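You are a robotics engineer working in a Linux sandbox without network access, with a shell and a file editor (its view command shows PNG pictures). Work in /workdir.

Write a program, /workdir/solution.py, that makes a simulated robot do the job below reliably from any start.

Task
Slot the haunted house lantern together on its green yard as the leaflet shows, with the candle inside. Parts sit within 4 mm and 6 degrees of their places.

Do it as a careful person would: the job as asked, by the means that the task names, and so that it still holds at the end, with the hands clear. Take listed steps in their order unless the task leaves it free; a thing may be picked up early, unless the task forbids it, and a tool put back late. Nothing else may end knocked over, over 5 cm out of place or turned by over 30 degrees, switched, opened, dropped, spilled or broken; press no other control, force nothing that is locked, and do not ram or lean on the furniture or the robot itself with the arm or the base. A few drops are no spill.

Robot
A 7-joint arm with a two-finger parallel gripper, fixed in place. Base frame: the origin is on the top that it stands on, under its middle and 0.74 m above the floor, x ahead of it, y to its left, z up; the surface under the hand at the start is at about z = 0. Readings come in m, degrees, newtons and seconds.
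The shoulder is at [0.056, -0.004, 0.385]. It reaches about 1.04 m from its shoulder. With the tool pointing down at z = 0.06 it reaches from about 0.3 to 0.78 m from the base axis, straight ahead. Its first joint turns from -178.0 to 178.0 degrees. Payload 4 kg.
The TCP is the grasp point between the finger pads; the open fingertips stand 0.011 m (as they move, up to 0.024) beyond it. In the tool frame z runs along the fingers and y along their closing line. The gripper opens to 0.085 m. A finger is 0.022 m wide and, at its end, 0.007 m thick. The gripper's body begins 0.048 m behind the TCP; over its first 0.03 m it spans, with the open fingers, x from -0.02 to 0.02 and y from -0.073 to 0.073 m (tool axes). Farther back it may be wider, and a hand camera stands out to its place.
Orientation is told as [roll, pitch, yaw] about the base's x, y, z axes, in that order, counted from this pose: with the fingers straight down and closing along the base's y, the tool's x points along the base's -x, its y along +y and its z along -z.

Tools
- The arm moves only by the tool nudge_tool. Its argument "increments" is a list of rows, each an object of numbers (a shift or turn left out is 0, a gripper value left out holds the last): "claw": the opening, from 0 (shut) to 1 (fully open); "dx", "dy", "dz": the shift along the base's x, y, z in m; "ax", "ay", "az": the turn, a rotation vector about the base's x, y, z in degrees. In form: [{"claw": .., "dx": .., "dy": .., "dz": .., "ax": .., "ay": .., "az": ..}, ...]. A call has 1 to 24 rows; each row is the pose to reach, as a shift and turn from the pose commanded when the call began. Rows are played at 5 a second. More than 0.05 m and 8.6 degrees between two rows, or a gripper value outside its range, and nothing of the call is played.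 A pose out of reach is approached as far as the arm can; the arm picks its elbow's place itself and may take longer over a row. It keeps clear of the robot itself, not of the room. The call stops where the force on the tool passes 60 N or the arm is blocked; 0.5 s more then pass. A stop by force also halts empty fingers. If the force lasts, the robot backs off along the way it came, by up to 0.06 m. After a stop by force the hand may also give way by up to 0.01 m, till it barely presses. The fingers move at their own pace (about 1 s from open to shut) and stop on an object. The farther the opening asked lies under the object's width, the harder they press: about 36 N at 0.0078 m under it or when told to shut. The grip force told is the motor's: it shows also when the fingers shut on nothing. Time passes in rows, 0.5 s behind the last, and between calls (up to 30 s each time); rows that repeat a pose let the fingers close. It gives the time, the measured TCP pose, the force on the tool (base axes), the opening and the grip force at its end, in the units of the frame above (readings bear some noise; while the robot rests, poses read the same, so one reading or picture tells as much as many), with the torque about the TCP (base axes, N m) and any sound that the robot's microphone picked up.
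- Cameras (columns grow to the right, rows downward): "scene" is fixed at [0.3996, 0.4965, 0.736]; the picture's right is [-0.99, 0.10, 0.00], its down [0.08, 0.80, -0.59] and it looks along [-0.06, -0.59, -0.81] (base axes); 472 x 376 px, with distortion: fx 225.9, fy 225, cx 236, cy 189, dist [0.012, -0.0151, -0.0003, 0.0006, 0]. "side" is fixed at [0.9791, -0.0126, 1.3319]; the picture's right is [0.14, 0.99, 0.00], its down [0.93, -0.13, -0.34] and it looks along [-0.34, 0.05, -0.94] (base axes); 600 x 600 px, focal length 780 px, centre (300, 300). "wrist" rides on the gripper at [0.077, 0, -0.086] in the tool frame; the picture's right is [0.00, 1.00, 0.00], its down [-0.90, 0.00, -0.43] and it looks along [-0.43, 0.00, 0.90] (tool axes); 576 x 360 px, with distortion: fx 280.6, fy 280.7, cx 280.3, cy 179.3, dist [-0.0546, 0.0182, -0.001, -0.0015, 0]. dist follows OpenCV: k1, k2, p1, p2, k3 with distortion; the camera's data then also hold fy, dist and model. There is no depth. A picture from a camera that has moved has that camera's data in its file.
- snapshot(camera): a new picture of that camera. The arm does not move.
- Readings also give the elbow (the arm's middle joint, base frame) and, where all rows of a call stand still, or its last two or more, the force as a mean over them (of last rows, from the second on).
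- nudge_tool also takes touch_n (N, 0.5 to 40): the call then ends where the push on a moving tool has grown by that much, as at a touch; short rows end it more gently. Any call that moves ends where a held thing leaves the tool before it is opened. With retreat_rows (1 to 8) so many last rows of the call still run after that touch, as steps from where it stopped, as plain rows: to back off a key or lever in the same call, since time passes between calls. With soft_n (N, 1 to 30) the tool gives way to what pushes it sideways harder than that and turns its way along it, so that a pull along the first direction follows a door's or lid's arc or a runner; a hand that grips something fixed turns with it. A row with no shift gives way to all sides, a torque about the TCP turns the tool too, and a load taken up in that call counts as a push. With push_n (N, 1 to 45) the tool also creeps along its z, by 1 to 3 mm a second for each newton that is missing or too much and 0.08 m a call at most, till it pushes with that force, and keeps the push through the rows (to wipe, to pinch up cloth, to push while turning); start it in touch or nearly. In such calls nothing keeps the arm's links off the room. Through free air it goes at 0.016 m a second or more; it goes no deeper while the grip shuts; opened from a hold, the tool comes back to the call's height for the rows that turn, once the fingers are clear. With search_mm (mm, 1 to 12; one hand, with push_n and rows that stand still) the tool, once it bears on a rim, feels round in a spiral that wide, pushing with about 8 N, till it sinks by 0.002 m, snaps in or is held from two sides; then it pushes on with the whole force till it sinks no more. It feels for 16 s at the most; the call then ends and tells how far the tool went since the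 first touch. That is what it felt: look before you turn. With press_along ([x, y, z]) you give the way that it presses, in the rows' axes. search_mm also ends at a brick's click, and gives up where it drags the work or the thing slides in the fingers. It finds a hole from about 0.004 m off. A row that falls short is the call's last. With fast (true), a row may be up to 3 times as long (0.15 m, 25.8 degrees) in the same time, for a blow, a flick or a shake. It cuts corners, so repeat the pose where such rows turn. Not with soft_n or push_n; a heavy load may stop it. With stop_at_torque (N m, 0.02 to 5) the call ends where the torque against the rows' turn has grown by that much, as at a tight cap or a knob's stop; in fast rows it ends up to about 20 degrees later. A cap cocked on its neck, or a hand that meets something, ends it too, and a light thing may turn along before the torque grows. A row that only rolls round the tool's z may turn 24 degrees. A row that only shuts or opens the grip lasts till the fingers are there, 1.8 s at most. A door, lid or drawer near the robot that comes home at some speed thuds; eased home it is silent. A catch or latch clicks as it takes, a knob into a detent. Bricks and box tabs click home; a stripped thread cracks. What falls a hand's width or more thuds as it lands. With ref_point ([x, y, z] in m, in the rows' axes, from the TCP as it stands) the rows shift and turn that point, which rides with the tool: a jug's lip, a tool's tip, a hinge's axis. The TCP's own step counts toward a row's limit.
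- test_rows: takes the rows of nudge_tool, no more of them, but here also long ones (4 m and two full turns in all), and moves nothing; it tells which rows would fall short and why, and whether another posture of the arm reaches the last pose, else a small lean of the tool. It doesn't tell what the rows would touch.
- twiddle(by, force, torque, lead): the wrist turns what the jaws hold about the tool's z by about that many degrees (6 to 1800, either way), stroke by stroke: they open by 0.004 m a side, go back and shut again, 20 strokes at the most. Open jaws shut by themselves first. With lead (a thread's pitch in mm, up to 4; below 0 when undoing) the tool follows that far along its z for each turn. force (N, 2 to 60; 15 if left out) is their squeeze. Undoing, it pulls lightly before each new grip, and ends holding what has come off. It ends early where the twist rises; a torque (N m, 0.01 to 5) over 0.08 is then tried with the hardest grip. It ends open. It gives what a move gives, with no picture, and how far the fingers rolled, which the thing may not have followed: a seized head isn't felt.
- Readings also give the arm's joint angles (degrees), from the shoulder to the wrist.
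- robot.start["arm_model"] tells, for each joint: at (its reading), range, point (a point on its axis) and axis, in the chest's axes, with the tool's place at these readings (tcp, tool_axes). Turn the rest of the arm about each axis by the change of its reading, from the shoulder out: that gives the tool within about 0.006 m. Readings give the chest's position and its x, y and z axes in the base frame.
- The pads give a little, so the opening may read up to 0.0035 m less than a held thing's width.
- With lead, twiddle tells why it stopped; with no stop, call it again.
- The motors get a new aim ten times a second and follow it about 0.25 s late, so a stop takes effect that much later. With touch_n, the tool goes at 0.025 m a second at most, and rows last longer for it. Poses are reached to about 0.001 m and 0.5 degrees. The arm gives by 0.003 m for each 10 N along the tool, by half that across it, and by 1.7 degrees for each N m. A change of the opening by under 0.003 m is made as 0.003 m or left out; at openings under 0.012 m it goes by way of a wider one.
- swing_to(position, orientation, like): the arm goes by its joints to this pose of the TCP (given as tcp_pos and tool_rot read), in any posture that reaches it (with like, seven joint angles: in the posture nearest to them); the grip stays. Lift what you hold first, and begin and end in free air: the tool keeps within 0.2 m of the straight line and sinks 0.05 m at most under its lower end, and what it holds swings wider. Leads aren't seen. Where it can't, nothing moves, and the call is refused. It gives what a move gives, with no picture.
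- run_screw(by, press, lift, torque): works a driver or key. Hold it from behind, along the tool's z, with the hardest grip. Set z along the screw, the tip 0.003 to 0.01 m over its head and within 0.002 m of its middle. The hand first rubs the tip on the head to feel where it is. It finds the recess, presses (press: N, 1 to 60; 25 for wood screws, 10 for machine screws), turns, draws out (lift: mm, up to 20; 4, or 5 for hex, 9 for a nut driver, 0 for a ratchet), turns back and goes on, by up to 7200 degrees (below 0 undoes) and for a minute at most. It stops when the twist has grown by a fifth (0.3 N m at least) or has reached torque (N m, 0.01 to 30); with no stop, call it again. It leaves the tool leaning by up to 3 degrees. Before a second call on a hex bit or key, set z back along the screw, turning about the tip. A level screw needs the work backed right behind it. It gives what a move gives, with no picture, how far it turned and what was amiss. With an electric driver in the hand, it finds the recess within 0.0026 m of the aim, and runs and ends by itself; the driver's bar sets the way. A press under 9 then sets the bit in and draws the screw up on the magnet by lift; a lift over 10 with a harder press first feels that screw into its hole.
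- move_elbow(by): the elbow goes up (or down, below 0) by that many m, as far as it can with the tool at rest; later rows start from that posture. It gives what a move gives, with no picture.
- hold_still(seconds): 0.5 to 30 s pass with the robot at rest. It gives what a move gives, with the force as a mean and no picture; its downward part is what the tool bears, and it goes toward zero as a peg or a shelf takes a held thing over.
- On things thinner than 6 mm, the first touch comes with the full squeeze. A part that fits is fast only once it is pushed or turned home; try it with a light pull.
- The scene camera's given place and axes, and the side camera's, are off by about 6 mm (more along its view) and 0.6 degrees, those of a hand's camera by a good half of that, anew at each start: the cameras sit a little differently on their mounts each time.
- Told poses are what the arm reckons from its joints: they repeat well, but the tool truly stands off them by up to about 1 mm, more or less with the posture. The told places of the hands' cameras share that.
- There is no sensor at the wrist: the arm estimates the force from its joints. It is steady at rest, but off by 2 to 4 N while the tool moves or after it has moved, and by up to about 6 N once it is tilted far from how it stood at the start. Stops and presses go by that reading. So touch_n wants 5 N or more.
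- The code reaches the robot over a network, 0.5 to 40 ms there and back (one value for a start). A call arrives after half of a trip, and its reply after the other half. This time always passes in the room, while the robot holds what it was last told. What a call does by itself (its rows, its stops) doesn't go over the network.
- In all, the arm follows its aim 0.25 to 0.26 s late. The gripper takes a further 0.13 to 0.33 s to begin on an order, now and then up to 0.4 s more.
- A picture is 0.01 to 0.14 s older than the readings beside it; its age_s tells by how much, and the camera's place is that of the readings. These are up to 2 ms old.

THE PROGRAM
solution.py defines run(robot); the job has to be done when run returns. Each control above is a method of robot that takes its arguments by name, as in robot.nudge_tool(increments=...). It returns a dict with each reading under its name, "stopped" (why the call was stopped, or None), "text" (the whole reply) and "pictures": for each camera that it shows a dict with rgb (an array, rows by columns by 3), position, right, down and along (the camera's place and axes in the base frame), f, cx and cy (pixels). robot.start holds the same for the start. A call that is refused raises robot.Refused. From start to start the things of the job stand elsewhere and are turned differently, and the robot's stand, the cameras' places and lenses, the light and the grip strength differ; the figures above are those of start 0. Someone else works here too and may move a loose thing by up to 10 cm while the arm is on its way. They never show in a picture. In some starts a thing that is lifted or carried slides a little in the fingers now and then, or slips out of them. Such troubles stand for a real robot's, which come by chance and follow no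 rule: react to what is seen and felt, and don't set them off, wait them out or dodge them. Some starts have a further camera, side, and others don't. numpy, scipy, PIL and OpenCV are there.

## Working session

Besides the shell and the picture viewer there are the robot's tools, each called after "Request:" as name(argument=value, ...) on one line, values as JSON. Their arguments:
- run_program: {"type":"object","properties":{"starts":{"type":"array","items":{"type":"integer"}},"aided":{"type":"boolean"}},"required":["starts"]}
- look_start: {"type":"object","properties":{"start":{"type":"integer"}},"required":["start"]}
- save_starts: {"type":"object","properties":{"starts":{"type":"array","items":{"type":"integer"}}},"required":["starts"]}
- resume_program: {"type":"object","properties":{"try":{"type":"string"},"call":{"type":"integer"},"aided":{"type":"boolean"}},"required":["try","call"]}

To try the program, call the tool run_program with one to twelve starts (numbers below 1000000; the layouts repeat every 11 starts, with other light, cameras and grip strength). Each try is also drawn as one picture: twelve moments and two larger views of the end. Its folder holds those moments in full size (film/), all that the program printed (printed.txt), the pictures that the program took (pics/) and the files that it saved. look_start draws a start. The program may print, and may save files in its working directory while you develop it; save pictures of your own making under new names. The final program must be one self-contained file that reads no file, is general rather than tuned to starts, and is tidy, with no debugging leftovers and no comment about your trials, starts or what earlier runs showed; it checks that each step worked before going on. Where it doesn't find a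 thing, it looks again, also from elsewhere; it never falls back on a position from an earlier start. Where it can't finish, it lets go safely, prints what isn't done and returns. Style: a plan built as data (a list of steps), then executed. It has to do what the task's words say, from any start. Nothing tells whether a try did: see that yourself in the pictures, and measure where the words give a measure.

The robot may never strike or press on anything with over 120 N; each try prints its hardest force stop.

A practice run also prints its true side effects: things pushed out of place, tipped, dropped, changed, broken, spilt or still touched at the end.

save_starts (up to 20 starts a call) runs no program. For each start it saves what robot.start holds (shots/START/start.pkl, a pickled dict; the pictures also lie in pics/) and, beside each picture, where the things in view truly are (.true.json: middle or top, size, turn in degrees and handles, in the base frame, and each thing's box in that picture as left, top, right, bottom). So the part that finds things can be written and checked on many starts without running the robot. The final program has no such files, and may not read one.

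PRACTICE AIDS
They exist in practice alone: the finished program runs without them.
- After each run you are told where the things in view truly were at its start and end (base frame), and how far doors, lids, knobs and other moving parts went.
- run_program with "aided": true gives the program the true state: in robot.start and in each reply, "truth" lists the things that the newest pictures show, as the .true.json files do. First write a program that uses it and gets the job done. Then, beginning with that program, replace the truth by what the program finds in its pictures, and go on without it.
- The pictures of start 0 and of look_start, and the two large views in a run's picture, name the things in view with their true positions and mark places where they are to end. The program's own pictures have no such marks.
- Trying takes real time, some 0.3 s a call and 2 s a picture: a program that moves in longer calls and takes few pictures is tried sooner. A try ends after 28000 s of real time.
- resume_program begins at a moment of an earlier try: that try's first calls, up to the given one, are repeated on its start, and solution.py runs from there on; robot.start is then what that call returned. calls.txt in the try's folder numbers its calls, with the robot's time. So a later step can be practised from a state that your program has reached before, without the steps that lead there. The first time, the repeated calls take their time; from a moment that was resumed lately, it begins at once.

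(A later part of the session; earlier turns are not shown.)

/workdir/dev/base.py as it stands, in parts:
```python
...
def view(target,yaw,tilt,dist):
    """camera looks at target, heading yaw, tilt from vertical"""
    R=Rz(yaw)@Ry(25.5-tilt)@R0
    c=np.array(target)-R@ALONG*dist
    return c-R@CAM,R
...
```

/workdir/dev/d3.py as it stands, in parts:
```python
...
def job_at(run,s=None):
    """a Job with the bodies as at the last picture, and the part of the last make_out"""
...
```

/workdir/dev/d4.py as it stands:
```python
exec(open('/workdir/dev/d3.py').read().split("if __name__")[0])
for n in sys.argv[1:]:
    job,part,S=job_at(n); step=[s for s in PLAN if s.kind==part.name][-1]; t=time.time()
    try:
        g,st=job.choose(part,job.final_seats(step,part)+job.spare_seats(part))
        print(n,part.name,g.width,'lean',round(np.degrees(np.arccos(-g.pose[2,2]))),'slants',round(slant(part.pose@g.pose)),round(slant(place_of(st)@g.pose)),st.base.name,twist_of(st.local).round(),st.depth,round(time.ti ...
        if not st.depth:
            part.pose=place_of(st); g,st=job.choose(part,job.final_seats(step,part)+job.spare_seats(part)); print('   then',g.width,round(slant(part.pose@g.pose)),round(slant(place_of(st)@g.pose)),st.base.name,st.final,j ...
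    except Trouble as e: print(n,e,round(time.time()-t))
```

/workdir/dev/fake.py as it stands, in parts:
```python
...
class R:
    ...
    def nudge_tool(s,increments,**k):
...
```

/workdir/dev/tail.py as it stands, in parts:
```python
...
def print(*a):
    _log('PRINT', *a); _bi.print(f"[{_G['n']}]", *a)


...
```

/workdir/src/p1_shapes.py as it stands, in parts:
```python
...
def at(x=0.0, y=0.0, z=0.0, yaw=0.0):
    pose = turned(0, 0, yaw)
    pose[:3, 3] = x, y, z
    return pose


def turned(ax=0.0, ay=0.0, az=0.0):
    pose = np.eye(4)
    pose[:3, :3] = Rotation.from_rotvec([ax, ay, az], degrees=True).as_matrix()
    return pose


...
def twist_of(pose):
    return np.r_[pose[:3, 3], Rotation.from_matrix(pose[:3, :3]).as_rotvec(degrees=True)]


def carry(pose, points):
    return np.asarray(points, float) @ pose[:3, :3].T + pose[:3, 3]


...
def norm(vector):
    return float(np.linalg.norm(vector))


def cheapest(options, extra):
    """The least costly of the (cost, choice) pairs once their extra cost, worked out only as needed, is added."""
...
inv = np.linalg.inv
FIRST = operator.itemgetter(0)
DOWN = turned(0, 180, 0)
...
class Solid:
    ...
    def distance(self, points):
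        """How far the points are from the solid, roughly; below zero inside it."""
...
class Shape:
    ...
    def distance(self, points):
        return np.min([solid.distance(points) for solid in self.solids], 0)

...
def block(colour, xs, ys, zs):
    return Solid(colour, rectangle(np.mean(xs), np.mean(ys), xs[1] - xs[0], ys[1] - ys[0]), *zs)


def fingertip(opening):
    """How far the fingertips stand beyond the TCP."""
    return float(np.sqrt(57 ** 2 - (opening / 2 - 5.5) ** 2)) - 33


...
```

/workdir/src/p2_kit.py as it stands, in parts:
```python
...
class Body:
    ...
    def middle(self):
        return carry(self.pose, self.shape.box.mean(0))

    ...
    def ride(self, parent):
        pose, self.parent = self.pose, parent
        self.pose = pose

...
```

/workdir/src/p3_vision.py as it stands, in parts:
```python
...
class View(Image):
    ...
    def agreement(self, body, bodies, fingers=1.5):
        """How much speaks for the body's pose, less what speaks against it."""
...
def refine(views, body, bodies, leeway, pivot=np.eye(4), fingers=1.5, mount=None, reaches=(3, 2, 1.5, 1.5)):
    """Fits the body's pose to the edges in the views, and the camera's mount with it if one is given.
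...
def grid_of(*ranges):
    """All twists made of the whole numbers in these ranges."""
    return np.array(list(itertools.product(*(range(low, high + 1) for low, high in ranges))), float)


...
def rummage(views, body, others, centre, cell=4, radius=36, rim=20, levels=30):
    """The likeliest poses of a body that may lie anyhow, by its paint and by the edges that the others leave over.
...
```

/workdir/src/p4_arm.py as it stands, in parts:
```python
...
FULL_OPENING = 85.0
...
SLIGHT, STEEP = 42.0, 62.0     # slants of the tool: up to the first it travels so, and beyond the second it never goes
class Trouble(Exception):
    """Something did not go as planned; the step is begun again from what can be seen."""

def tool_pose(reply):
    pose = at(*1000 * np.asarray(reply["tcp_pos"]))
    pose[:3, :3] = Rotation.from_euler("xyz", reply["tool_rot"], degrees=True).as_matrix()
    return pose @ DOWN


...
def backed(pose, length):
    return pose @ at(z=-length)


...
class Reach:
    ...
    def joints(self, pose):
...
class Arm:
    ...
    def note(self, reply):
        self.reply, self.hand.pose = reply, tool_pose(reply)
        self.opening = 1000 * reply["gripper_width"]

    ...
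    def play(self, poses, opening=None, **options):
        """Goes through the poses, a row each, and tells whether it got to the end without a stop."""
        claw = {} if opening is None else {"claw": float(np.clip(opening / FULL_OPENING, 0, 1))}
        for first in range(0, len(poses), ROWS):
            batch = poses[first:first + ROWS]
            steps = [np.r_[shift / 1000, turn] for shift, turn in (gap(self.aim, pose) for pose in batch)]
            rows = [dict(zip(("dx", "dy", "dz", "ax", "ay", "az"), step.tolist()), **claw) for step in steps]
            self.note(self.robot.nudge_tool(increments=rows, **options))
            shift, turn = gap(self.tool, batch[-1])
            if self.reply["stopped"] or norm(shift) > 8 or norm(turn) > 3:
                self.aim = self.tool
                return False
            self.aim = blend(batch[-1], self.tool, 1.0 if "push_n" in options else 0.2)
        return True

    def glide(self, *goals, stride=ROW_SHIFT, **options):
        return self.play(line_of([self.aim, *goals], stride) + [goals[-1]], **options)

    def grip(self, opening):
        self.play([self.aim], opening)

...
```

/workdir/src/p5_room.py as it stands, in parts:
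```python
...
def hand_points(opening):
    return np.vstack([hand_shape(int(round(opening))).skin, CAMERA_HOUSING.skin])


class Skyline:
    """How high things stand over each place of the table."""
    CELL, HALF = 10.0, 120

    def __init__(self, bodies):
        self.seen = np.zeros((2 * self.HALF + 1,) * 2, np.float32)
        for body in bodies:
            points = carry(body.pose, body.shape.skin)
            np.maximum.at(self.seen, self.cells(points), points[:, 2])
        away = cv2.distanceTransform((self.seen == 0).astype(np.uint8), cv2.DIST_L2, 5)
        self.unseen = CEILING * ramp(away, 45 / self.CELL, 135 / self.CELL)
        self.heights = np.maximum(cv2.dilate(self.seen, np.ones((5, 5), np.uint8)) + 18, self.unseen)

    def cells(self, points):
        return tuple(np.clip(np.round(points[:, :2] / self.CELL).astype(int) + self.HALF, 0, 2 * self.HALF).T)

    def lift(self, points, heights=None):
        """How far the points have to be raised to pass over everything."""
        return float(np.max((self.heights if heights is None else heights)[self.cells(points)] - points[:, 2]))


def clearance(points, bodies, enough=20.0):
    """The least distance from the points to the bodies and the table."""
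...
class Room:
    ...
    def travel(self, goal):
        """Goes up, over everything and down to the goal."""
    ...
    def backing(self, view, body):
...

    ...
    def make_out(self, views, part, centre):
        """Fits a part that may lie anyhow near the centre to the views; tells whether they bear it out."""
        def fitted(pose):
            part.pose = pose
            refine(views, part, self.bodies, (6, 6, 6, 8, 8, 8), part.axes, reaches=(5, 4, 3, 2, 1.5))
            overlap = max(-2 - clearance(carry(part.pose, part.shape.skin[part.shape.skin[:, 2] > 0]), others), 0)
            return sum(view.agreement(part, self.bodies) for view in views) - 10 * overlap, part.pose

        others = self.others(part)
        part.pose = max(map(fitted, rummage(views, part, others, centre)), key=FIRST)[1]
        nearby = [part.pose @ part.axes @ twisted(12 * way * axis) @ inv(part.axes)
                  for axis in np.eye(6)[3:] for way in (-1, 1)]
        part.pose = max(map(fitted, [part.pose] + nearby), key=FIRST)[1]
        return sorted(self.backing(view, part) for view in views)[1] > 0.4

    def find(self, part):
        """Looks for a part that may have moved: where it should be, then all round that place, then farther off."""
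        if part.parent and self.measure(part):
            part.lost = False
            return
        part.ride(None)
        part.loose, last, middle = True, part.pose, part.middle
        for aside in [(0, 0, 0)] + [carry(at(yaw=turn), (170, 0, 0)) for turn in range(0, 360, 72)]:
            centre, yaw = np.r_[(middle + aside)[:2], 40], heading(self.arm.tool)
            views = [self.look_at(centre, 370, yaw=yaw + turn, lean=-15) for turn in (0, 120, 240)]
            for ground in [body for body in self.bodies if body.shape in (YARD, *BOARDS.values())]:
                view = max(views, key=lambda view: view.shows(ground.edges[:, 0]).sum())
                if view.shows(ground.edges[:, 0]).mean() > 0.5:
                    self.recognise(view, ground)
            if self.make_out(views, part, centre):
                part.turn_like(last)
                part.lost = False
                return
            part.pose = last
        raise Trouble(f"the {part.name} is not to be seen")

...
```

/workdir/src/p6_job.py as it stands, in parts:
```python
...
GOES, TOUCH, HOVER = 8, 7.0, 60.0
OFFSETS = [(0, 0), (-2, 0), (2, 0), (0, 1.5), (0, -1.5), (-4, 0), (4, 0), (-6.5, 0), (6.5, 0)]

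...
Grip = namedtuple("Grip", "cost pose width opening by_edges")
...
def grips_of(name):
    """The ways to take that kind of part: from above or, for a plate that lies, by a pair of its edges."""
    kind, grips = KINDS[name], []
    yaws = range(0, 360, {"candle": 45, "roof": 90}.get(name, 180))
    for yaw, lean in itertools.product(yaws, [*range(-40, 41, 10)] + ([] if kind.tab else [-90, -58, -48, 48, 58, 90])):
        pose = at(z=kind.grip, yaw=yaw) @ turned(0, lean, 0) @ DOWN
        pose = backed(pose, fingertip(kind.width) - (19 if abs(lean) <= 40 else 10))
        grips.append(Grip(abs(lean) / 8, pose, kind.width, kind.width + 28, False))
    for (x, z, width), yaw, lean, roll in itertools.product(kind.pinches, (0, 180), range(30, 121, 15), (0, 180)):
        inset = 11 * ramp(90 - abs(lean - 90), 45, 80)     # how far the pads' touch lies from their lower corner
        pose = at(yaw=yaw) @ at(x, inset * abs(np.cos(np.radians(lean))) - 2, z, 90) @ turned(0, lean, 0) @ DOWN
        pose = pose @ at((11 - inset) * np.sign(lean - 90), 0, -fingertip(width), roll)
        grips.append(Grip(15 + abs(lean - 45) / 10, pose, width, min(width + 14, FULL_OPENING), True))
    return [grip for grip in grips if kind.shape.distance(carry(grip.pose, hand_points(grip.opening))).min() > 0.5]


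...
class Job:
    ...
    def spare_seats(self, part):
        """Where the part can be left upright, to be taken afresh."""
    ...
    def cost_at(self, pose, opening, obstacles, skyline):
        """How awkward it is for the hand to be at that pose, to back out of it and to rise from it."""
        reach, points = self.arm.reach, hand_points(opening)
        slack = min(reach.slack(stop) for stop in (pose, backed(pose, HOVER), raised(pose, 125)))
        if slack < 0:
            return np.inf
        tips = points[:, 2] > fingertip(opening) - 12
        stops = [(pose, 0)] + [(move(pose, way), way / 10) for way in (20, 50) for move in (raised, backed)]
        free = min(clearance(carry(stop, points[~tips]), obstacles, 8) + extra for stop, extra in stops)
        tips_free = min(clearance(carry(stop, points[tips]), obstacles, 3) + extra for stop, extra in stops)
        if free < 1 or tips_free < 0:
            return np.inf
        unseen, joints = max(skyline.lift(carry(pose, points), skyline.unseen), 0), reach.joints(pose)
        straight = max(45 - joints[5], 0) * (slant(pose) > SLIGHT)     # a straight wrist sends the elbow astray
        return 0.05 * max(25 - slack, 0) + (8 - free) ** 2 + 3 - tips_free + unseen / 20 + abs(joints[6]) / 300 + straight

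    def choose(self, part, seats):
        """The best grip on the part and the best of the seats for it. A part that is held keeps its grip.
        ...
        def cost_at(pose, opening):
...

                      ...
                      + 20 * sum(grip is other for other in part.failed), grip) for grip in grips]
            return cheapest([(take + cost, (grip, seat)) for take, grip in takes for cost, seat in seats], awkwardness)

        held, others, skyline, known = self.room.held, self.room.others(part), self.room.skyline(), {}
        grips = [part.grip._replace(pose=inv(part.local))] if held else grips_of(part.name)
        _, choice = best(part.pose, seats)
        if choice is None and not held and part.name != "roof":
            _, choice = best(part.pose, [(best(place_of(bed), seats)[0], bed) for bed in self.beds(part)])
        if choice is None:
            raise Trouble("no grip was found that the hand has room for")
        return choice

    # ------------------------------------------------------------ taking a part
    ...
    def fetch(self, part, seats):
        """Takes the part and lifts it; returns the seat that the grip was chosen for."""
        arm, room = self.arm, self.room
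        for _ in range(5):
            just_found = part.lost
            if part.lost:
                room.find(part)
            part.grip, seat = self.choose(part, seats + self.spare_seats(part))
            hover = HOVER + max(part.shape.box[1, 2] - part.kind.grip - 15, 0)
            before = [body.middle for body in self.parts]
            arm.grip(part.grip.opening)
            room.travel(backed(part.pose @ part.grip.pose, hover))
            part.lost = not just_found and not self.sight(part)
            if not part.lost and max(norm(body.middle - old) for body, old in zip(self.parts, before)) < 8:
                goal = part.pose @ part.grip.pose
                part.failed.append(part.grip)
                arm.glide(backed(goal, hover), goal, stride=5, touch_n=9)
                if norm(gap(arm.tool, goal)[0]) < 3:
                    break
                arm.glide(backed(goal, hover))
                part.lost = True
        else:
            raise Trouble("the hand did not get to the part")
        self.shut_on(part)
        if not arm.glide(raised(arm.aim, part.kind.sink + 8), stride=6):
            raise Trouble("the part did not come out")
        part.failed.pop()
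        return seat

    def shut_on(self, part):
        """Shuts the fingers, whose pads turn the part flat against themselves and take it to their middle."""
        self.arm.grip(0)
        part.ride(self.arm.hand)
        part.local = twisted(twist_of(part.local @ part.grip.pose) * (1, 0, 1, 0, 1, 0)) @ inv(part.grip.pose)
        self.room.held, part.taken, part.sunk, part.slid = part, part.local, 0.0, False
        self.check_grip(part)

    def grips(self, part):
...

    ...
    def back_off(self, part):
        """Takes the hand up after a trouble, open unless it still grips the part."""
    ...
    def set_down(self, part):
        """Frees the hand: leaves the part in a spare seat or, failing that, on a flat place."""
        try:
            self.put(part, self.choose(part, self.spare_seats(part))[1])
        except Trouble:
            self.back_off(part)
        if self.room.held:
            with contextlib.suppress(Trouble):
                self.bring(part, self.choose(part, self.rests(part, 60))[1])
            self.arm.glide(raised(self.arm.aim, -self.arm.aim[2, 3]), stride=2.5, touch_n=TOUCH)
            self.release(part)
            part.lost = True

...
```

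```bash
cd /workdir; cp -r src /tmp/src_ctx5; python3 - <<'E'
import re
def sub(f,a,b):
    s=open(f).read(); assert s.count(a)==1,(f,a,s.count(a)); open(f,'w').write(s.replace(a,b))
f='src/p5_room.py'
sub(f,'''        def fitted(pose):
            part.pose = pose
            refine(views, part, self.bodies, (6, 6, 6, 8, 8, 8), part.axes, reaches=(5, 4, 3, 2, 1.5))
            overlap = max(-2 - clearance(carry(part.pose, part.shape.skin[part.shape.skin[:, 2] > 0]), others), 0)
            return sum(view.agreement(part, self.bodies) for view in views) - 10 * overlap, part.pose

        others = self.others(part)
        part.pose = max(map(fitted, rummage(views, part, others, centre)), key=FIRST)[1]
''','''        def floating():
            return max(clearance(carry(part.pose, skin), others) - 5, 0)

        def fitted(pose):
            part.pose = pose
            refine(views, part, self.bodies, (6, 6, 6, 8, 8, 8), part.axes, reaches=(5, 4, 3, 2, 1.5))
            overlap = max(-2 - clearance(carry(part.pose, skin[skin[:, 2] > 0]), others), 0)
            return sum(view.agreement(part, self.bodies) for view in views) - 10 * (overlap + floating()), part.pose

        others, skin = self.others(part), part.shape.skin
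        part.pose = max(map(fitted, [part.pose] + rummage(views, part, others, centre)), key=FIRST)[1]
''')
sub(f,'''        return sorted(self.backing(view, part) for view in views)[1] > 0.4
''','''        return not floating() and np.mean([self.backing(view, part) for view in views]) > 0.55
''')
f='src/p6_job.py'
sub(f,'''    for yaw, lean in itertools.product(yaws, [*range(-40, 41, 10)] + ([] if kind.tab else [-90, -58, -48, 48, 58, 90])):
        pose = at(z=kind.grip, yaw=yaw) @ turned(0, lean, 0) @ DOWN
        pose = backed(pose, fingertip(kind.width) - (19 if abs(lean) <= 40 else 10))
        grips.append(Grip(abs(lean) / 8, pose, kind.width, kind.width + 28, False))
''','''    for yaw, lean, (room, cost) in itertools.product(yaws, LEANS, ((28, 0), (12, 12))):
        pose = at(z=kind.grip, yaw=yaw) @ turned(0, lean, 0) @ DOWN
        pose = backed(pose, fingertip(kind.width) - (19 if abs(lean) <= 40 else 10))
        grips.append(Grip(cost + abs(lean) / 8, pose, kind.width, kind.width + room, False))
''')
sub(f,'''OFFSETS = [''','''LEANS = [-90, -58, -48, *range(-40, 41, 10), 48, 58, 90]
OFFSETS = [''')
sub(f,'''        reach, points = self.arm.reach, hand_points(opening)
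        slack =''','''        between = block("black", (-11, 11), (-opening / 2, opening / 2), fingertip(opening) - np.array([38, 0]))
        reach, points = self.arm.reach, hand_points(opening)
        slack =''')
sub(f,'''        if free < 1 or tips_free < 0:
            return np.inf
''','''        if free < 1 or tips_free < 0 or clearance(carry(pose, between.skin(5.0)), obstacles) < 0:
            return np.inf
''')
sub(f,'''        return 0.05 * max(25 - slack, 0) + (8 - free) ** 2 + 3 - tips_free + unseen / 20 + abs(joints[6]) / 300 + straight
''','''        return max(25 - slack, 0) / 20 + (8 - free) ** 2 + 3 - tips_free + unseen / 20 + abs(joints[6]) / 300 + straight
''')
sub(f,'''            part.ride(None)
            room.held, part.lost = None, True
        arm.glide(''','''            part.ride(None)
            room.held = None
        part.lost = not room.held
        arm.glide(''')
E
grep -n "self.lost\|\.lost" src/*.py; awk 'length>120{print FILENAME": "FNR}' src/*.py
```

```text
src/p5_room.py:182:            part.lost = False
src/p5_room.py:195:                part.lost = False
src/p6_job.py:41:        self.lost, self.slid = False, False
src/p6_job.py:204:            just_found = part.lost
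src/p6_job.py:205:            if part.lost:
src/p6_job.py:212:            part.lost = not just_found and not self.sight(part)
src/p6_job.py:213:            if not part.lost and max(norm(body.middle - old) for body, old in zip(self.parts, before)) < 8:
src/p6_job.py:220:                part.lost = True
src/p6_job.py:366:        part.lost = not room.held
src/p6_job.py:380:            part.lost = True
```

```bash
cd /workdir; python3 - <<'E'
def sub(f,a,b):
    s=open(f).read(); assert s.count(a)==1,(f,a,s.count(a)); open(f,'w').write(s.replace(a,b))
f='src/p6_job.py'
sub(f,'''        between = block("black", (-11, 11), (-opening / 2, opening / 2), fingertip(opening) - np.array([38, 0]))
''','')
sub(f,'''clearance(carry(pose, between.skin(5.0)), obstacles) < 0''','''clearance(carry(pose, between_pads(opening)), obstacles) < 0''')
sub(f,'''        pose = at(z=kind.grip, yaw=yaw) @ turned(0, lean, 0) @ DOWN
        pose = backed(pose, fingertip(kind.width) - (19 if abs(lean) <= 40 else 10))
        grips.append(Grip(cost + abs(lean) / 8, pose, kind.width, kind.width + room, False))
''','''        pose, steep = at(z=kind.grip, yaw=yaw) @ turned(0, lean, 0) @ DOWN, abs(lean) > SLIGHT
        pose = backed(pose, fingertip(kind.width) - (10 if steep else 19))
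        grips.append(Grip(cost + abs(lean) / 8 + 15 * steep, pose, kind.width, kind.width + room, False))
''')
sub('src/p5_room.py','''class Skyline:''','''def between_pads(opening):
    return grid_of((-2, 2), (-8, 8), (-6, 0)) * (5.5, opening / 16, 6) + (0, 0, fingertip(opening))


class Skyline:''')
sub('src/p3_vision.py','"""All twists made of the whole numbers in these ranges."""','"""All rows made of the whole numbers in these ranges."""')
sub('src/p4_arm.py','''            self.note(self.robot.nudge_tool(increments=rows, **options))
''','''            try:
                self.note(self.robot.nudge_tool(increments=rows, **options))
            except self.robot.Refused as refusal:
                raise Trouble(f"a move was refused ({refusal})") from refusal
''')
E
./build.sh; export OMP_NUM_THREADS=1 OPENBLAS_NUM_THREADS=1; cd dev; cat fake.py | head -50; python3 d4.py 013_start13 013_start15 2>&1 | tail
```

```text
1732 solution.py
"""Dry run of the logic with a kinematic robot and no vision, to catch slips of the pen."""
exec(open('/workdir/dev/lib.py').read())
n=int(sys.argv[1])
start=pickle.load(open(f'../shots/{n}/start.pkl','rb'))
T=pickle.load(open('/workdir/dev/layouts.pkl','rb'))[n%11]
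class R:
    class Refused(Exception): pass
    def __init__(s): s.start=start; s.p=toolof(start); s.w=0.085; s.t=0
    def rep(s):
        return dict(tcp_pos=s.p[:3,3]/1000,tool_rot=Rotation.from_matrix((s.p@inv(DOWN))[:3,:3]).as_euler('xyz',degrees=True),gripper_width=s.w,stopped=None,**{'joint angles':job.arm.reach.joints(s.p)})
    def nudge_tool(s,increments,**k):
        assert 1<=len(increments)<=24
        A=np.array([[r[c] for c in('dx','dy','dz','ax','ay','az')] for r in increments]); D=np.diff(np.vstack([np.zeros(6),A]),axis=0)
        assert np.linalg.norm(D[:,:3],axis=1).max()<0.05 and np.linalg.norm(D[:,3:],axis=1).max()<8.6, D
        p0=s.p
        for a in A:
            p=turned(*a[3:])@p0; p[:3,3]=p0[:3,3]+1000*a[:3]; s.p=p
            if s.t>3 and job.arm.reach.slack(p)<-12: print('   slack',round(job.arm.reach.slack(p)),p[:3,3],job.arm.reach.joints(p))
        s.t+=0.2*len(A)+0.5
        if 'claw' in increments[-1]: s.w=max(increments[-1]['claw']*0.085,W[0]/1000)
        return s.rep()
    def swing_to(s,position,orientation,like):
        s.p=toolof(dict(tcp_pos=position,tool_rot=orientation)); return s.rep()
    def snapshot(s,camera): return {'pictures':{camera:start['pictures'][camera]}}
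W=[0]
def hunt(self,body,spots):
    self.look_at(np.r_[spots[0],0],480); body.pose=T[body.name]; self.look_at(body.pose[:3,3],380)
Room.hunt=hunt; Room.recognise=lambda *a,**k:True; Room.backing=lambda *a:1
refine=align=lambda *a,**k:None
track=lambda v,p,b,felt=False: SLIDE and not SL.get(p) and not SL.update({p:1})
best_fit=lambda v,p,*a:(0,p.pose)
SLIDE='s' in sys.argv; SL={}
r=R(); job=Job(r); job.survey(); print('survey',round(r.t),end='; ')
ch=job.choose
def choose(p,seats):
    t=time.time(); g,st=ch(p,seats); W[0]=g.width
    print(p.name[:6],'held' if job.room.held else 'lean %d'%np.degrees(np.arccos(-g.pose[2,2])),twist_of(st.local)[[0,1,5]].round() if not st.final else 'turn %d'%heading(st.local),'%.1fs'%(time.time()-t),end='; '); return g,st
job.choose=choose
t=time.time()
for st in PLAN: job.do(st,job.part_for(st))
job.review()
print('\nsim',round(r.t),'cpu',round(time.time()-t))
013_start13 no grip was found that the hand has room for 40
013_start15 no grip was found that the hand has room for 36
```

```bash
cd /workdir; python3 - <<'E'
def sub(f,a,b):
    s=open(f).read(); assert s.count(a)==1,(f,a,s.count(a)); open(f,'w').write(s.replace(a,b))
f='src/p6_job.py'
sub(f,'''        if choice is None:
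            raise Trouble("no grip was found that the hand has room for")
        return choice
''','''        if choice is None:
            raise NoRoom("no grip was found that the hand has room for")
        return choice
''')
sub(f,'''    def shut_on(self, part):''','''    def drag(self, part):
        """Draws a part that the hand has no room to take toward the open, under the tips of the shut fingers."""
        def crowding(shift):
            overlap = min(clearance(points + share * shift + (0, 0, 3), others, 0) for share in (0.3, 0.6, 1))
            apart = min(body.shape.distance(carry(inv(body.pose), [part.middle + shift]))[0]
                        for body in self.parts if body is not part)
            return max(skyline.lift(points + shift, skyline.unseen), 0) - 10 * overlap - apart

        arm, others, skyline = self.arm, self.room.others(part), self.room.skyline()
        points = carry(part.pose, part.shape.skin)
        top = points[np.argmax(points[:, 2] - np.linalg.norm((points - part.middle)[:, :2], axis=1))]
        shift = at(*min((carry(at(yaw=yaw), (45, 0, 0)) for yaw in range(0, 360, 30)), key=crowding))
        poses = [(lean / 8, backed(at(*top, yaw) @ turned(0, side * lean, 0) @ DOWN, fingertip(0)))
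                 for yaw in range(0, 360, 30) for lean in (0, 15, 30) for side in (1, -1)]
        _, pose = cheapest(poses, lambda pose: sum(self.cost_at(end, 0, others, skyline) for end in (pose, shift @ pose)))
        if pose is not None:
            arm.grip(0)
            self.room.travel(backed(pose, HOVER))
            arm.glide(backed(pose, 8), stride=5, touch_n=TOUCH)
            arm.glide(backed(pose, -12), stride=1.25, touch_n=TOUCH)
            arm.glide(shift @ arm.aim, stride=4, push_n=TOUCH)
            arm.glide(backed(arm.aim, HOVER), stride=12, touch_n=15)
            arm.grip(FULL_OPENING / 2)

    def shut_on(self, part):''')
sub(f,'''                self.back_off(part)
                if self.room.held:
                    self.set_down(part)
        raise''','''                self.back_off(part)
                if self.room.held:
                    self.set_down(part)
                elif isinstance(trouble, NoRoom) and part.loose:
                    self.drag(part)
        raise''')
sub('src/p4_arm.py','''def tool_pose(reply):''','''class NoRoom(Trouble):
    """The hand does not fit where it would have to be."""


def tool_pose(reply):''')
E
./build.sh dev/slip.py; awk 'length>120{print FILENAME": "FNR}' src/*.py; cat > dev/d5.py <<'E'
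exec(open('/workdir/dev/d3.py').read().split("if __name__")[0])
for n in sys.argv[1:]:
    job,part,S=job_at(n); t=time.time()
    def glide(*g,**k): job.arm.aim=g[-1]; print('  glide',twist_of(g[-1]@DOWN).round(),k)
    job.arm.glide=glide; job.arm.grip=lambda w:None; job.room.travel=glide
    print(n,part.middle.round(), twist_of(job.yard.pose).round()); job.drag(part); print(time.time()-t)
E
export OMP_NUM_THREADS=1 OPENBLAS_NUM_THREADS=1; cd dev; python3 d5.py 013_start13 013_start15
```

```text
1792 solution.py
src/p6_job.py: 242
013_start13 [376. 199.  38.] [410. 330.  22.  -0.   0.  90.]
  glide [ 374.  197.  139.   -0.   -0. -150.] {}
  glide [ 374.  197.   87.   -0.   -0. -150.] {'stride': 5, 'touch_n': 7.0}
  glide [ 374.  197.   67.   -0.   -0. -150.] {'stride': 1.25, 'touch_n': 7.0}
  glide [ 374.  152.   67.   -0.   -0. -150.] {'stride': 4, 'push_n': 7.0}
  glide [ 374.  152.  127.   -0.   -0. -150.] {'stride': 12, 'touch_n': 15}
1.3030014038085938
013_start15 [332. 339.  47.] [362. 313.  22.   0.   0.  86.]
  glide [ 351.  348.  132.  -20.   -5. -149.] {}
  glide [ 339.  341.   82.  -20.   -5. -149.] {'stride': 5, 'touch_n': 7.0}
  glide [ 334.  339.   62.  -20.   -5. -149.] {'stride': 1.25, 'touch_n': 7.0}
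  glide [ 357.  378.   62.  -20.   -5. -149.] {'stride': 4, 'push_n': 7.0}
  glide [ 370.  385.  120.  -20.   -5. -149.] {'stride': 12, 'touch_n': 15}
2.000786066055298
```

```bash
cd /workdir; python3 - <<'E'
def sub(f,a,b):
    s=open(f).read(); assert s.count(a)==1,(f,a,s.count(a)); open(f,'w').write(s.replace(a,b))
f='src/p6_job.py'
sub(f,'raise NoRoom(','raise Trouble(')
sub(f,'''                elif isinstance(trouble, NoRoom) and part.loose:
                    self.drag(part)
''','')
sub('src/p4_arm.py','''class NoRoom(Trouble):
    """The hand does not fit where it would have to be."""


''','')
sub(f,'''            part.grip, seat = self.choose(part, seats + self.spare_seats(part))
''','''            try:
                part.grip, seat = self.choose(part, seats + self.spare_seats(part))
            except Trouble:
                if just_found and part.loose:
                    self.drag(part)
                raise
''')
sub(f,'''            arm.grip(FULL_OPENING / 2)
''','')
sub(f,'''        _, pose = cheapest(poses, lambda pose: sum(self.cost_at(end, 0, others, skyline) for end in (pose, shift @ pose)))
''','''        _, pose = cheapest(poses, lambda one: sum(self.cost_at(end, 0, others, skyline) for end in (one, shift @ one)))
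''')
E
./build.sh dev/slip.py; awk 'length>120{print FILENAME": "FNR}' src/*.py; export OMP_NUM_THREADS=1 OPENBLAS_NUM_THREADS=1; cd dev; (python3 fake.py 3 & python3 fake.py 8 s; wait) 2>&1 | cut -c1-1500
```

```text
1790 solution.py
survey 35; candle lean 0 turn 0 5.8s; round- lean 20 turn 0 2.2s; narrow lean 30 turn 89 1.9s; narrow lean 0 turn 89 2.0s; door w lean 0 turn 0 3.5s; roof lean 0 turn 0 4.4s; bat lean 0 turn 0 3.4s; tree lean 9 turn 180 3.1s; graves lean 9 turn 0 3.4s; graves lean 9 turn 0 1.9s; fence lean 0 turn 0 3.9s; fence lean 0 turn 0 2.7s; 
sim 473 cpu 51
survey 37; candle lean 0 turn 0 4.3s; candle held [ 60. -15.   0.] 0.0s; round- lean 9 turn 0 2.0s; round- held [75. 75.  0.] 0.1s; narrow lean 30 turn -90 2.1s; narrow held [-60.  30. -90.] 0.1s; narrow lean 9 turn 89 1.8s; narrow held [60. 30. 90.] 0.1s; door w lean 0 turn 0 3.2s; door w held [ 60. -30.   0.] 0.1s; roof lean 0 turn 0 4.8s; roof held [-45.  60.  11.] 0.3s; bat lean 0 turn 0 3.6s; bat held [ 90. -15.   0.] 0.9s; tree lean 9 turn 180 3.7s; tree held [ 90. -30. 180.] 0.1s; graves lean 9 turn 0 3.2s; graves held [-90.  30.  -0.] 0.1s; graves lean 20 turn 0 1.7s; graves held [-90.   0.   0.] 0.1s; fence lean 0 turn 0 2.5s; fence held [ 60. -60.  15.] 0.9s; fence lean 0 turn 0 2.7s; fence held [-60. -45.  11.] 0.7s; 
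sim 724 cpu 62
```

Request:
run_program(starts=[13,14,15,16,17,18], aided=true)

```text
start 13: the program ran to its end; ended at 1103 s after 398 calls; force stops 0; side effects: none; picture: runs/014_start13/film.png
truly, at the start (base frame, m): lantern yard middle [0.41, 0.33, 0.011], turned 90.0 degrees; round-window wall middle [0.334, 0.12, 0.055], turned 89.0 degrees; narrow wall middle [0.331, 0.005, 0.055], turned 89.0 degrees; narrow wall middle [0.383, 0.664, 0.055], turned 83.0 degrees; door wall middle [0.398, 0.118, 0.055], turned 89.0 degrees; rooftop bat middle [0.462, 0.117, 0.035], turned 89.0 degrees; bare tree middle [0.318, 0.672, 0.069], turned 83.0 degrees; gravestone middle [0.448, 0.657, 0.036], turned 83.0 degrees; gravestone middle [0.459, 0.002, 0.036], turned 89.0 degrees; picket fence middle [0.395, 0.003, 0.034], turned 89.0 degrees; picket fence middle [0.526, 0.115, 0.034], turned 89.0 degrees; battery candle middle [0.474, 0.538, 0.05], turned 83.0 degrees; tower roof middle [0.341, 0.558, 0.06], turned 83.0 degrees; lantern parts board middle [0.429, 0.063, 0.01], turned 89.0 degrees
truly, at the end (base frame, m): lantern yard middle [0.41, 0.33, 0.011], turned 90.0 degrees; round-window wall middle [0.339, 0.33, 0.057], turned 90.0 degrees; narrow wall middle [0.375, 0.285, 0.057], turned -180.0 degrees; narrow wall middle [0.375, 0.376, 0.057], turned 180.0 degrees; door wall middle [0.411, 0.33, 0.057], turned 90.0 degrees; rooftop bat middle [0.375, 0.332, 0.194], turned 91.0 degrees; bare tree middle [0.37, 0.422, 0.071], turned -90.0 degrees; gravestone middle [0.425, 0.242, 0.038], turned 90.0 degrees; gravestone middle [0.36, 0.236, 0.038], turned 90.0 degrees; picket fence middle [0.488, 0.4, 0.036], turned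 90.0 degrees; picket fence middle [0.488, 0.26, 0.036], turned 90.0 degrees; battery candle middle [0.375, 0.33, 0.036], turned 91.0 degrees; tower roof middle [0.375, 0.332, 0.139], turned 90.0 degrees; lantern leaflet middle [0.083, 0.383, 0.133], turned 104.0 degrees; lantern parts board middle [0.429, 0.063, 0.01], turned 89.0 degrees; lantern fittings board middle [0.407, 0.601, 0.01], turned 83.0 degrees
[151] Step 7, bat: the arm fell short of where it was sent.
[166] Step 7, bat: the part is not in the fingers.
[185] Step 7, bat: stopped in row 4: the arm was blocked (forearm on something outside); the commanded pose is now the measured one.
[196] Step 7, bat: stopped in row 1: the arm was blocked (forearm on something outside); the commanded pose is now the measured one.
[281] Step 9, gravestone: the arm fell short of where it was sent.
[344] Step 10, fence: the arm fell short of where it was sent.
[398] The lantern is built.

start 14: the program ran to its end; ended at 837 s after 333 calls; force stops 0; side effects: none; picture: runs/014_start14/film.png
truly, at the start (base frame, m): lantern yard middle [0.476, -0.033, 0.011], turned 50.0 degrees; round-window wall middle [0.247, -0.106, 0.055], turned 44.0 degrees; narrow wall middle [0.165, -0.186, 0.055], turned 44.0 degrees; narrow wall middle [0.705, 0.237, 0.055], turned 48.0 degrees; door wall middle [0.292, -0.152, 0.055], turned 44.0 degrees; rooftop bat middle [0.337, -0.197, 0.035], turned 44.0 degrees; bare tree middle [0.656, 0.281, 0.069], turned 48.0 degrees; gravestone middle [0.754, 0.194, 0.036], turned 48.0 degrees; gravestone middle [0.254, -0.278, 0.036], turned 44.0 degrees; picket fence middle [0.21, -0.232, 0.034], turned 44.0 degrees; picket fence middle [0.381, -0.243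, 0.034], turned 44.0 degrees; battery candle middle [0.707, 0.082, 0.05], turned 48.0 degrees; tower roof middle [0.609, 0.175, 0.06], turned 48.0 degrees; lantern fittings board middle [0.688, 0.173, 0.01], turned 48.0 degrees; lantern leaflet middle [0.276, 0.244, 0.133], turned 36.0 degrees
truly, at the end (base frame, m): lantern yard middle [0.476, -0.033, 0.011], turned 50.0 degrees; round-window wall middle [0.422, 0.013, 0.057], turned 49.0 degrees; narrow wall middle [0.42, -0.044, 0.057], turned 140.0 degrees; narrow wall middle [0.478, 0.024, 0.057], turned 139.0 degrees; door wall middle [0.477, -0.033, 0.057], turned 49.0 degrees; rooftop bat middle [0.45, -0.01, 0.194], turned 50.0 degrees; bare tree middle [0.505, 0.063, 0.071], turned -130.0 degrees; gravestone middle [0.43, -0.11, 0.038], turned 50.0 degrees; gravestone middle [0.377, -0.072, 0.038], turned -131.0 degrees; picket fence middle [0.581, -0.03, 0.036], turned 50.0 degrees; picket fence middle [0.49, -0.137, 0.036], turned 50.0 degrees; battery candle middle [0.449, -0.011, 0.036], turned 51.0 degrees; tower roof middle [0.45, -0.01, 0.139], turned 50.0 degrees; lantern parts board middle [0.276, -0.213, 0.01], turned 44.0 degrees; lantern leaflet middle [0.276, 0.244, 0.133], turned 36.0 degrees; lantern fittings board middle [0.688, 0.173, 0.01], turned 48.0 degrees
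[48] Step 2, candle: the arm fell short of where it was sent.
[216] Step 9, gravestone: the arm fell short of where it was sent.
[279] Step 10, fence: the arm fell short of where it was sent.
[333] The lantern is built.

start 15: the program ran to its end; ended at 1112 s after 430 calls; force stops 0; side effects: none; picture: runs/014_start15/film.png
truly, at the start (base frame, m): lantern yard middle [0.362, 0.313, 0.011], turned 86.0 degrees; round-window wall middle [0.296, 0.1, 0.055], turned 91.0 degrees; narrow wall middle [0.299, -0.015, 0.055], turned 91.0 degrees; narrow wall middle [0.383, 0.666, 0.055], turned 91.0 degrees; door wall middle [0.36, 0.101, 0.055], turned 91.0 degrees; rooftop bat middle [0.424, 0.102, 0.035], turned 91.0 degrees; bare tree middle [0.317, 0.665, 0.069], turned 91.0 degrees; gravestone middle [0.448, 0.666, 0.036], turned 91.0 degrees; gravestone middle [0.427, -0.013, 0.036], turned 91.0 degrees; picket fence middle [0.363, -0.014, 0.034], turned 91.0 degrees; picket fence middle [0.488, 0.104, 0.034], turned 91.0 degrees; battery candle middle [0.49, 0.552, 0.05], turned 91.0 degrees; tower roof middle [0.355, 0.555, 0.06], turned 91.0 degrees; lantern leaflet middle [0.09, 0.364, 0.133], turned 96.0 degrees; lantern fittings board middle [0.415, 0.606, 0.01], turned 91.0 degrees
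truly, at the end (base frame, m): lantern yard middle [0.362, 0.313, 0.011], turned 86.0 degrees; round-window wall middle [0.291, 0.318, 0.057], turned 86.0 degrees; narrow wall middle [0.324, 0.27, 0.057], turned 176.0 degrees; narrow wall middle [0.33, 0.36, 0.057], turned 176.0 degrees; door wall middle [0.363, 0.313, 0.057], turned 86.0 degrees; rooftop bat middle [0.327, 0.316, 0.194], turned 86.0 degrees; bare tree middle [0.328, 0.408, 0.071], turned 86.0 degrees; gravestone middle [0.371, 0.224, 0.038], turned 86.0 degrees; gravestone middle [0.306, 0.222, 0.038], turned 86.0 degrees; picket fence middle [0.444, 0.378, 0.036], turned 86.0 degrees; picket fence middle [0.435, 0.238, 0.036], turned 86.0 degrees; battery candle middle [0.327, 0.315, 0.036], turned 86.0 degrees; tower roof middle [0.327, 0.316, 0.139], turned 87.0 degrees; lantern leaflet middle [0.09, 0.364, 0.133], turned 96.0 degrees; lantern fittings board middle [0.415, 0.607, 0.01], turned 91.0 degrees; lantern parts board middle [0.394, 0.047, 0.01], turned 91.0 degrees
[75] Step 4, narrow wall: the arm fell short of where it was sent.
[104] Step 4, narrow wall: stopped in row 1: the arm was blocked (forearm on something outside); the commanded pose is now the measured one.
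[177] Step 6, roof: the arm fell short of where it was sent.
[233] Step 8, tree: the arm fell short of where it was sent.
[251] Step 8, tree: stopped in row 1: the held thing left the tool; the commanded pose is now the measured one.
[276] Step 8, tree: the part is not in the fingers.
[430] The lantern is built.

start 16: the program ran to its end; ended at 802 s after 324 calls; force stops 0; side effects: none; picture: runs/014_start16/film.png
truly, at the start (base frame, m): lantern yard middle [0.523, 0.014, 0.011], turned 45.0 degrees; round-window wall middle [0.315, -0.085, 0.055], turned 43.0 degrees; narrow wall middle [0.231, -0.163, 0.055], turned 43.0 degrees; narrow wall middle [0.733, 0.268, 0.055], turned 50.0 degrees; door wall middle [0.359, -0.132, 0.055], turned 43.0 degrees; rooftop bat middle [0.402, -0.179, 0.035], turned 43.0 degrees; bare tree middle [0.683, 0.311, 0.069], turned 50.0 degrees; gravestone middle [0.783, 0.227, 0.036], turned 50.0 degrees; gravestone middle [0.318, -0.257, 0.036], turned 43.0 degrees; picket fence middle [0.275, -0.21, 0.034], turned 43.0 degrees; picket fence middle [0.446, -0.226, 0.034], turned 43.0 degrees; battery candle middle [0.741, 0.113, 0.05], turned 50.0 degrees; tower roof middle [0.64, 0.203, 0.06], turned 50.0 degrees; lantern fittings board middle [0.719, 0.203, 0.01], turned 50.0 degrees; lantern parts board middle [0.341, -0.193, 0.01], turned 43.0 degrees; lantern leaflet middle [0.277, 0.22, 0.133], turned 39.0 degrees
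truly, at the end (base frame, m): lantern yard middle [0.523, 0.014, 0.011], turned 45.0 degrees; round-window wall middle [0.473, 0.064, 0.057], turned 45.0 degrees; narrow wall middle [0.466, 0.007, 0.057], turned 135.0 degrees; narrow wall middle [0.53, 0.071, 0.057], turned 135.0 degrees; door wall middle [0.524, 0.014, 0.057], turned 45.0 degrees; rooftop bat middle [0.498, 0.039, 0.194], turned 45.0 degrees; bare tree middle [0.56, 0.108, 0.071], turned -135.0 degrees; gravestone middle [0.472, -0.058, 0.038], turned 45.0 degrees; gravestone middle [0.421, -0.017, 0.038], turned 45.0 degrees; picket fence middle [0.628, 0.008, 0.036], turned 45.0 degrees; picket fence middle [0.529, -0.09, 0.036], turned 45.0 degrees; battery candle middle [0.499, 0.038, 0.036], turned 45.0 degrees; tower roof middle [0.498, 0.039, 0.139], turned 46.0 degrees; lantern parts board middle [0.341, -0.193, 0.01], turned 43.0 degrees; lantern leaflet middle [0.277, 0.22, 0.133], turned 39.0 degrees; lantern fittings board middle [0.719, 0.203, 0.01], turned 50.0 degrees
[118] Step 5, door wall: the arm fell short of where it was sent.
[212] Step 9, gravestone: the arm fell short of where it was sent.
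[251] Step 9, gravestone: the arm fell short of where it was sent.
[324] The lantern is built.

start 17: the program ran to its end; ended at 1187 s after 451 calls; force stops 0; side effects: none; picture: runs/014_start17/film.png
truly, at the start (base frame, m): lantern yard middle [0.526, 0.034, 0.011], turned 51.0 degrees; round-window wall middle [0.302, -0.056, 0.055], turned 46.0 degrees; narrow wall middle [0.222, -0.139, 0.055], turned 46.0 degrees; narrow wall middle [0.745, 0.279, 0.055], turned 45.0 degrees; door wall middle [0.348, -0.1, 0.055], turned 46.0 degrees; rooftop bat middle [0.394, -0.144, 0.035], turned 46.0 degrees; bare tree middle [0.698, 0.326, 0.069], turned 45.0 degrees; gravestone middle [0.79, 0.233, 0.036], turned 45.0 degrees; gravestone middle [0.315, -0.227, 0.036], turned 46.0 degrees; picket fence middle [0.268, -0.183, 0.034], turned 46.0 degrees; picket fence middle [0.44, -0.188, 0.034], turned 46.0 degrees; battery candle middle [0.737, 0.124, 0.05], turned 45.0 degrees; tower roof middle [0.646, 0.223, 0.06], turned 45.0 degrees; lantern leaflet middle [0.278, 0.234, 0.133], turned 43.0 degrees; lantern parts board middle [0.334, -0.162, 0.01], turned 46.0 degrees
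truly, at the end (base frame, m): lantern yard middle [0.526, 0.034, 0.011], turned 51.0 degrees; round-window wall middle [0.471, 0.078, 0.057], turned 51.0 degrees; narrow wall middle [0.471, 0.02, 0.057], turned -39.0 degrees; narrow wall middle [0.527, 0.091, 0.057], turned 141.0 degrees; door wall middle [0.527, 0.033, 0.057], turned 52.0 degrees; rooftop bat middle [0.499, 0.056, 0.194], turned 51.0 degrees; bare tree middle [0.552, 0.13, 0.071], turned -129.0 degrees; gravestone middle [0.483, -0.045, 0.038], turned 51.0 degrees; gravestone middle [0.429, -0.008, 0.038], turned 52.0 degrees; picket fence middle [0.342, -0.106, 0.041], turned 46.0 degrees; picket fence middle [0.544, -0.07, 0.036], turned 52.0 degrees; battery candle middle [0.499, 0.055, 0.036], turned 52.0 degrees; tower roof middle [0.499, 0.056, 0.139], turned 52.0 degrees; lantern parts board middle [0.334, -0.162, 0.01], turned 46.0 degrees
[195] Step 8, tree: the arm fell short of where it was sent.
[260] Step 9, gravestone: the arm fell short of where it was sent.
[318] Step 10, fence: the arm fell short of where it was sent.
[412] Step 10, fence: the arm fell short of where it was sent.
[414] Step 10, fence: the arm fell short of where it was sent.
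[416] Step 10, fence: the arm fell short of where it was sent.
[433] Step 10, fence: the arm fell short of where it was sent.
[446] Step 10, fence: the arm fell short of where it was sent.
[448] Step 10, fence: the arm fell short of where it was sent.
[450] Step 10, fence: the arm fell short of where it was sent.
[451] Stopped: the fence could not be put in its place. Not in place: fence (step 10).

start 18: the program ran to its end; ended at 781 s after 209 calls; force stops 0; side effects: none; picture: runs/014_start18/film.png
truly, at the start (base frame, m): lantern yard middle [0.494, 0.014, 0.011], turned 49.0 degrees; round-window wall middle [0.297, -0.091, 0.055], turned 46.0 degrees; narrow wall middle [0.217, -0.174, 0.055], turned 46.0 degrees; narrow wall middle [0.742, 0.276, 0.055], turned 48.0 degrees; door wall middle [0.343, -0.136, 0.055], turned 46.0 degrees; rooftop bat middle [0.389, -0.18, 0.035], turned 46.0 degrees; bare tree middle [0.693, 0.321, 0.069], turned 48.0 degrees; gravestone middle [0.791, 0.233, 0.036], turned 48.0 degrees; gravestone middle [0.309, -0.263, 0.036], turned 46.0 degrees; picket fence middle [0.263, -0.219, 0.034], turned 46.0 degrees; picket fence middle [0.435, -0.225, 0.034], turned 46.0 degrees; battery candle middle [0.743, 0.121, 0.05], turned 48.0 degrees; tower roof middle [0.646, 0.215, 0.06], turned 48.0 degrees; lantern parts board middle [0.329, -0.198, 0.01], turned 46.0 degrees
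truly, at the end (base frame, m): lantern yard middle [0.494, 0.014, 0.011], turned 49.0 degrees; round-window wall middle [0.44, 0.061, 0.057], turned 49.0 degrees; narrow wall middle [0.438, 0.003, 0.057], turned 139.0 degrees; narrow wall middle [0.891, 0.344, 0.003], turned -131.0 degrees; door wall middle [0.343, -0.136, 0.055], turned 46.0 degrees; rooftop bat middle [0.389, -0.18, 0.035], turned 46.0 degrees; bare tree middle [0.693, 0.321, 0.069], turned 48.0 degrees; gravestone middle [0.791, 0.233, 0.036], turned 48.0 degrees; gravestone middle [0.309, -0.263, 0.036], turned 46.0 degrees; picket fence middle [0.263, -0.219, 0.034], turned 46.0 degrees; picket fence middle [0.435, -0.225, 0.034], turned 46.0 degrees; battery candle middle [0.467, 0.037, 0.036], turned 50.0 degrees; tower roof middle [0.646, 0.215, 0.06], turned 48.0 degrees; lantern fittings board middle [0.725, 0.212, 0.01], turned 48.0 degrees
[40] Step 2, candle: the arm fell short of where it was sent.
[123] Step 4, narrow wall: the arm fell short of where it was sent.
[141] Step 4, narrow wall: no grip was found that the hand has room for.
[151] Step 4, narrow wall: no grip was found that the hand has room for.
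[162] Step 4, narrow wall: no grip was found that the hand has room for.
[172] Step 4, narrow wall: no grip was found that the hand has room for.
[184] Step 4, narrow wall: no grip was found that the hand has room for.
[196] Step 4, narrow wall: no grip was found that the hand has room for.
[208] Step 4, narrow wall: no grip was found that the hand has room for.
[209] Stopped: the narrow wall could not be put in its place. Not in place: narrow wall (step 4), door wall (step 5), roof (step 6), bat (step 7), tree (step 8), gravestone (step 9), gravestone (step 9), fence (step 10), fence (step 10).
```

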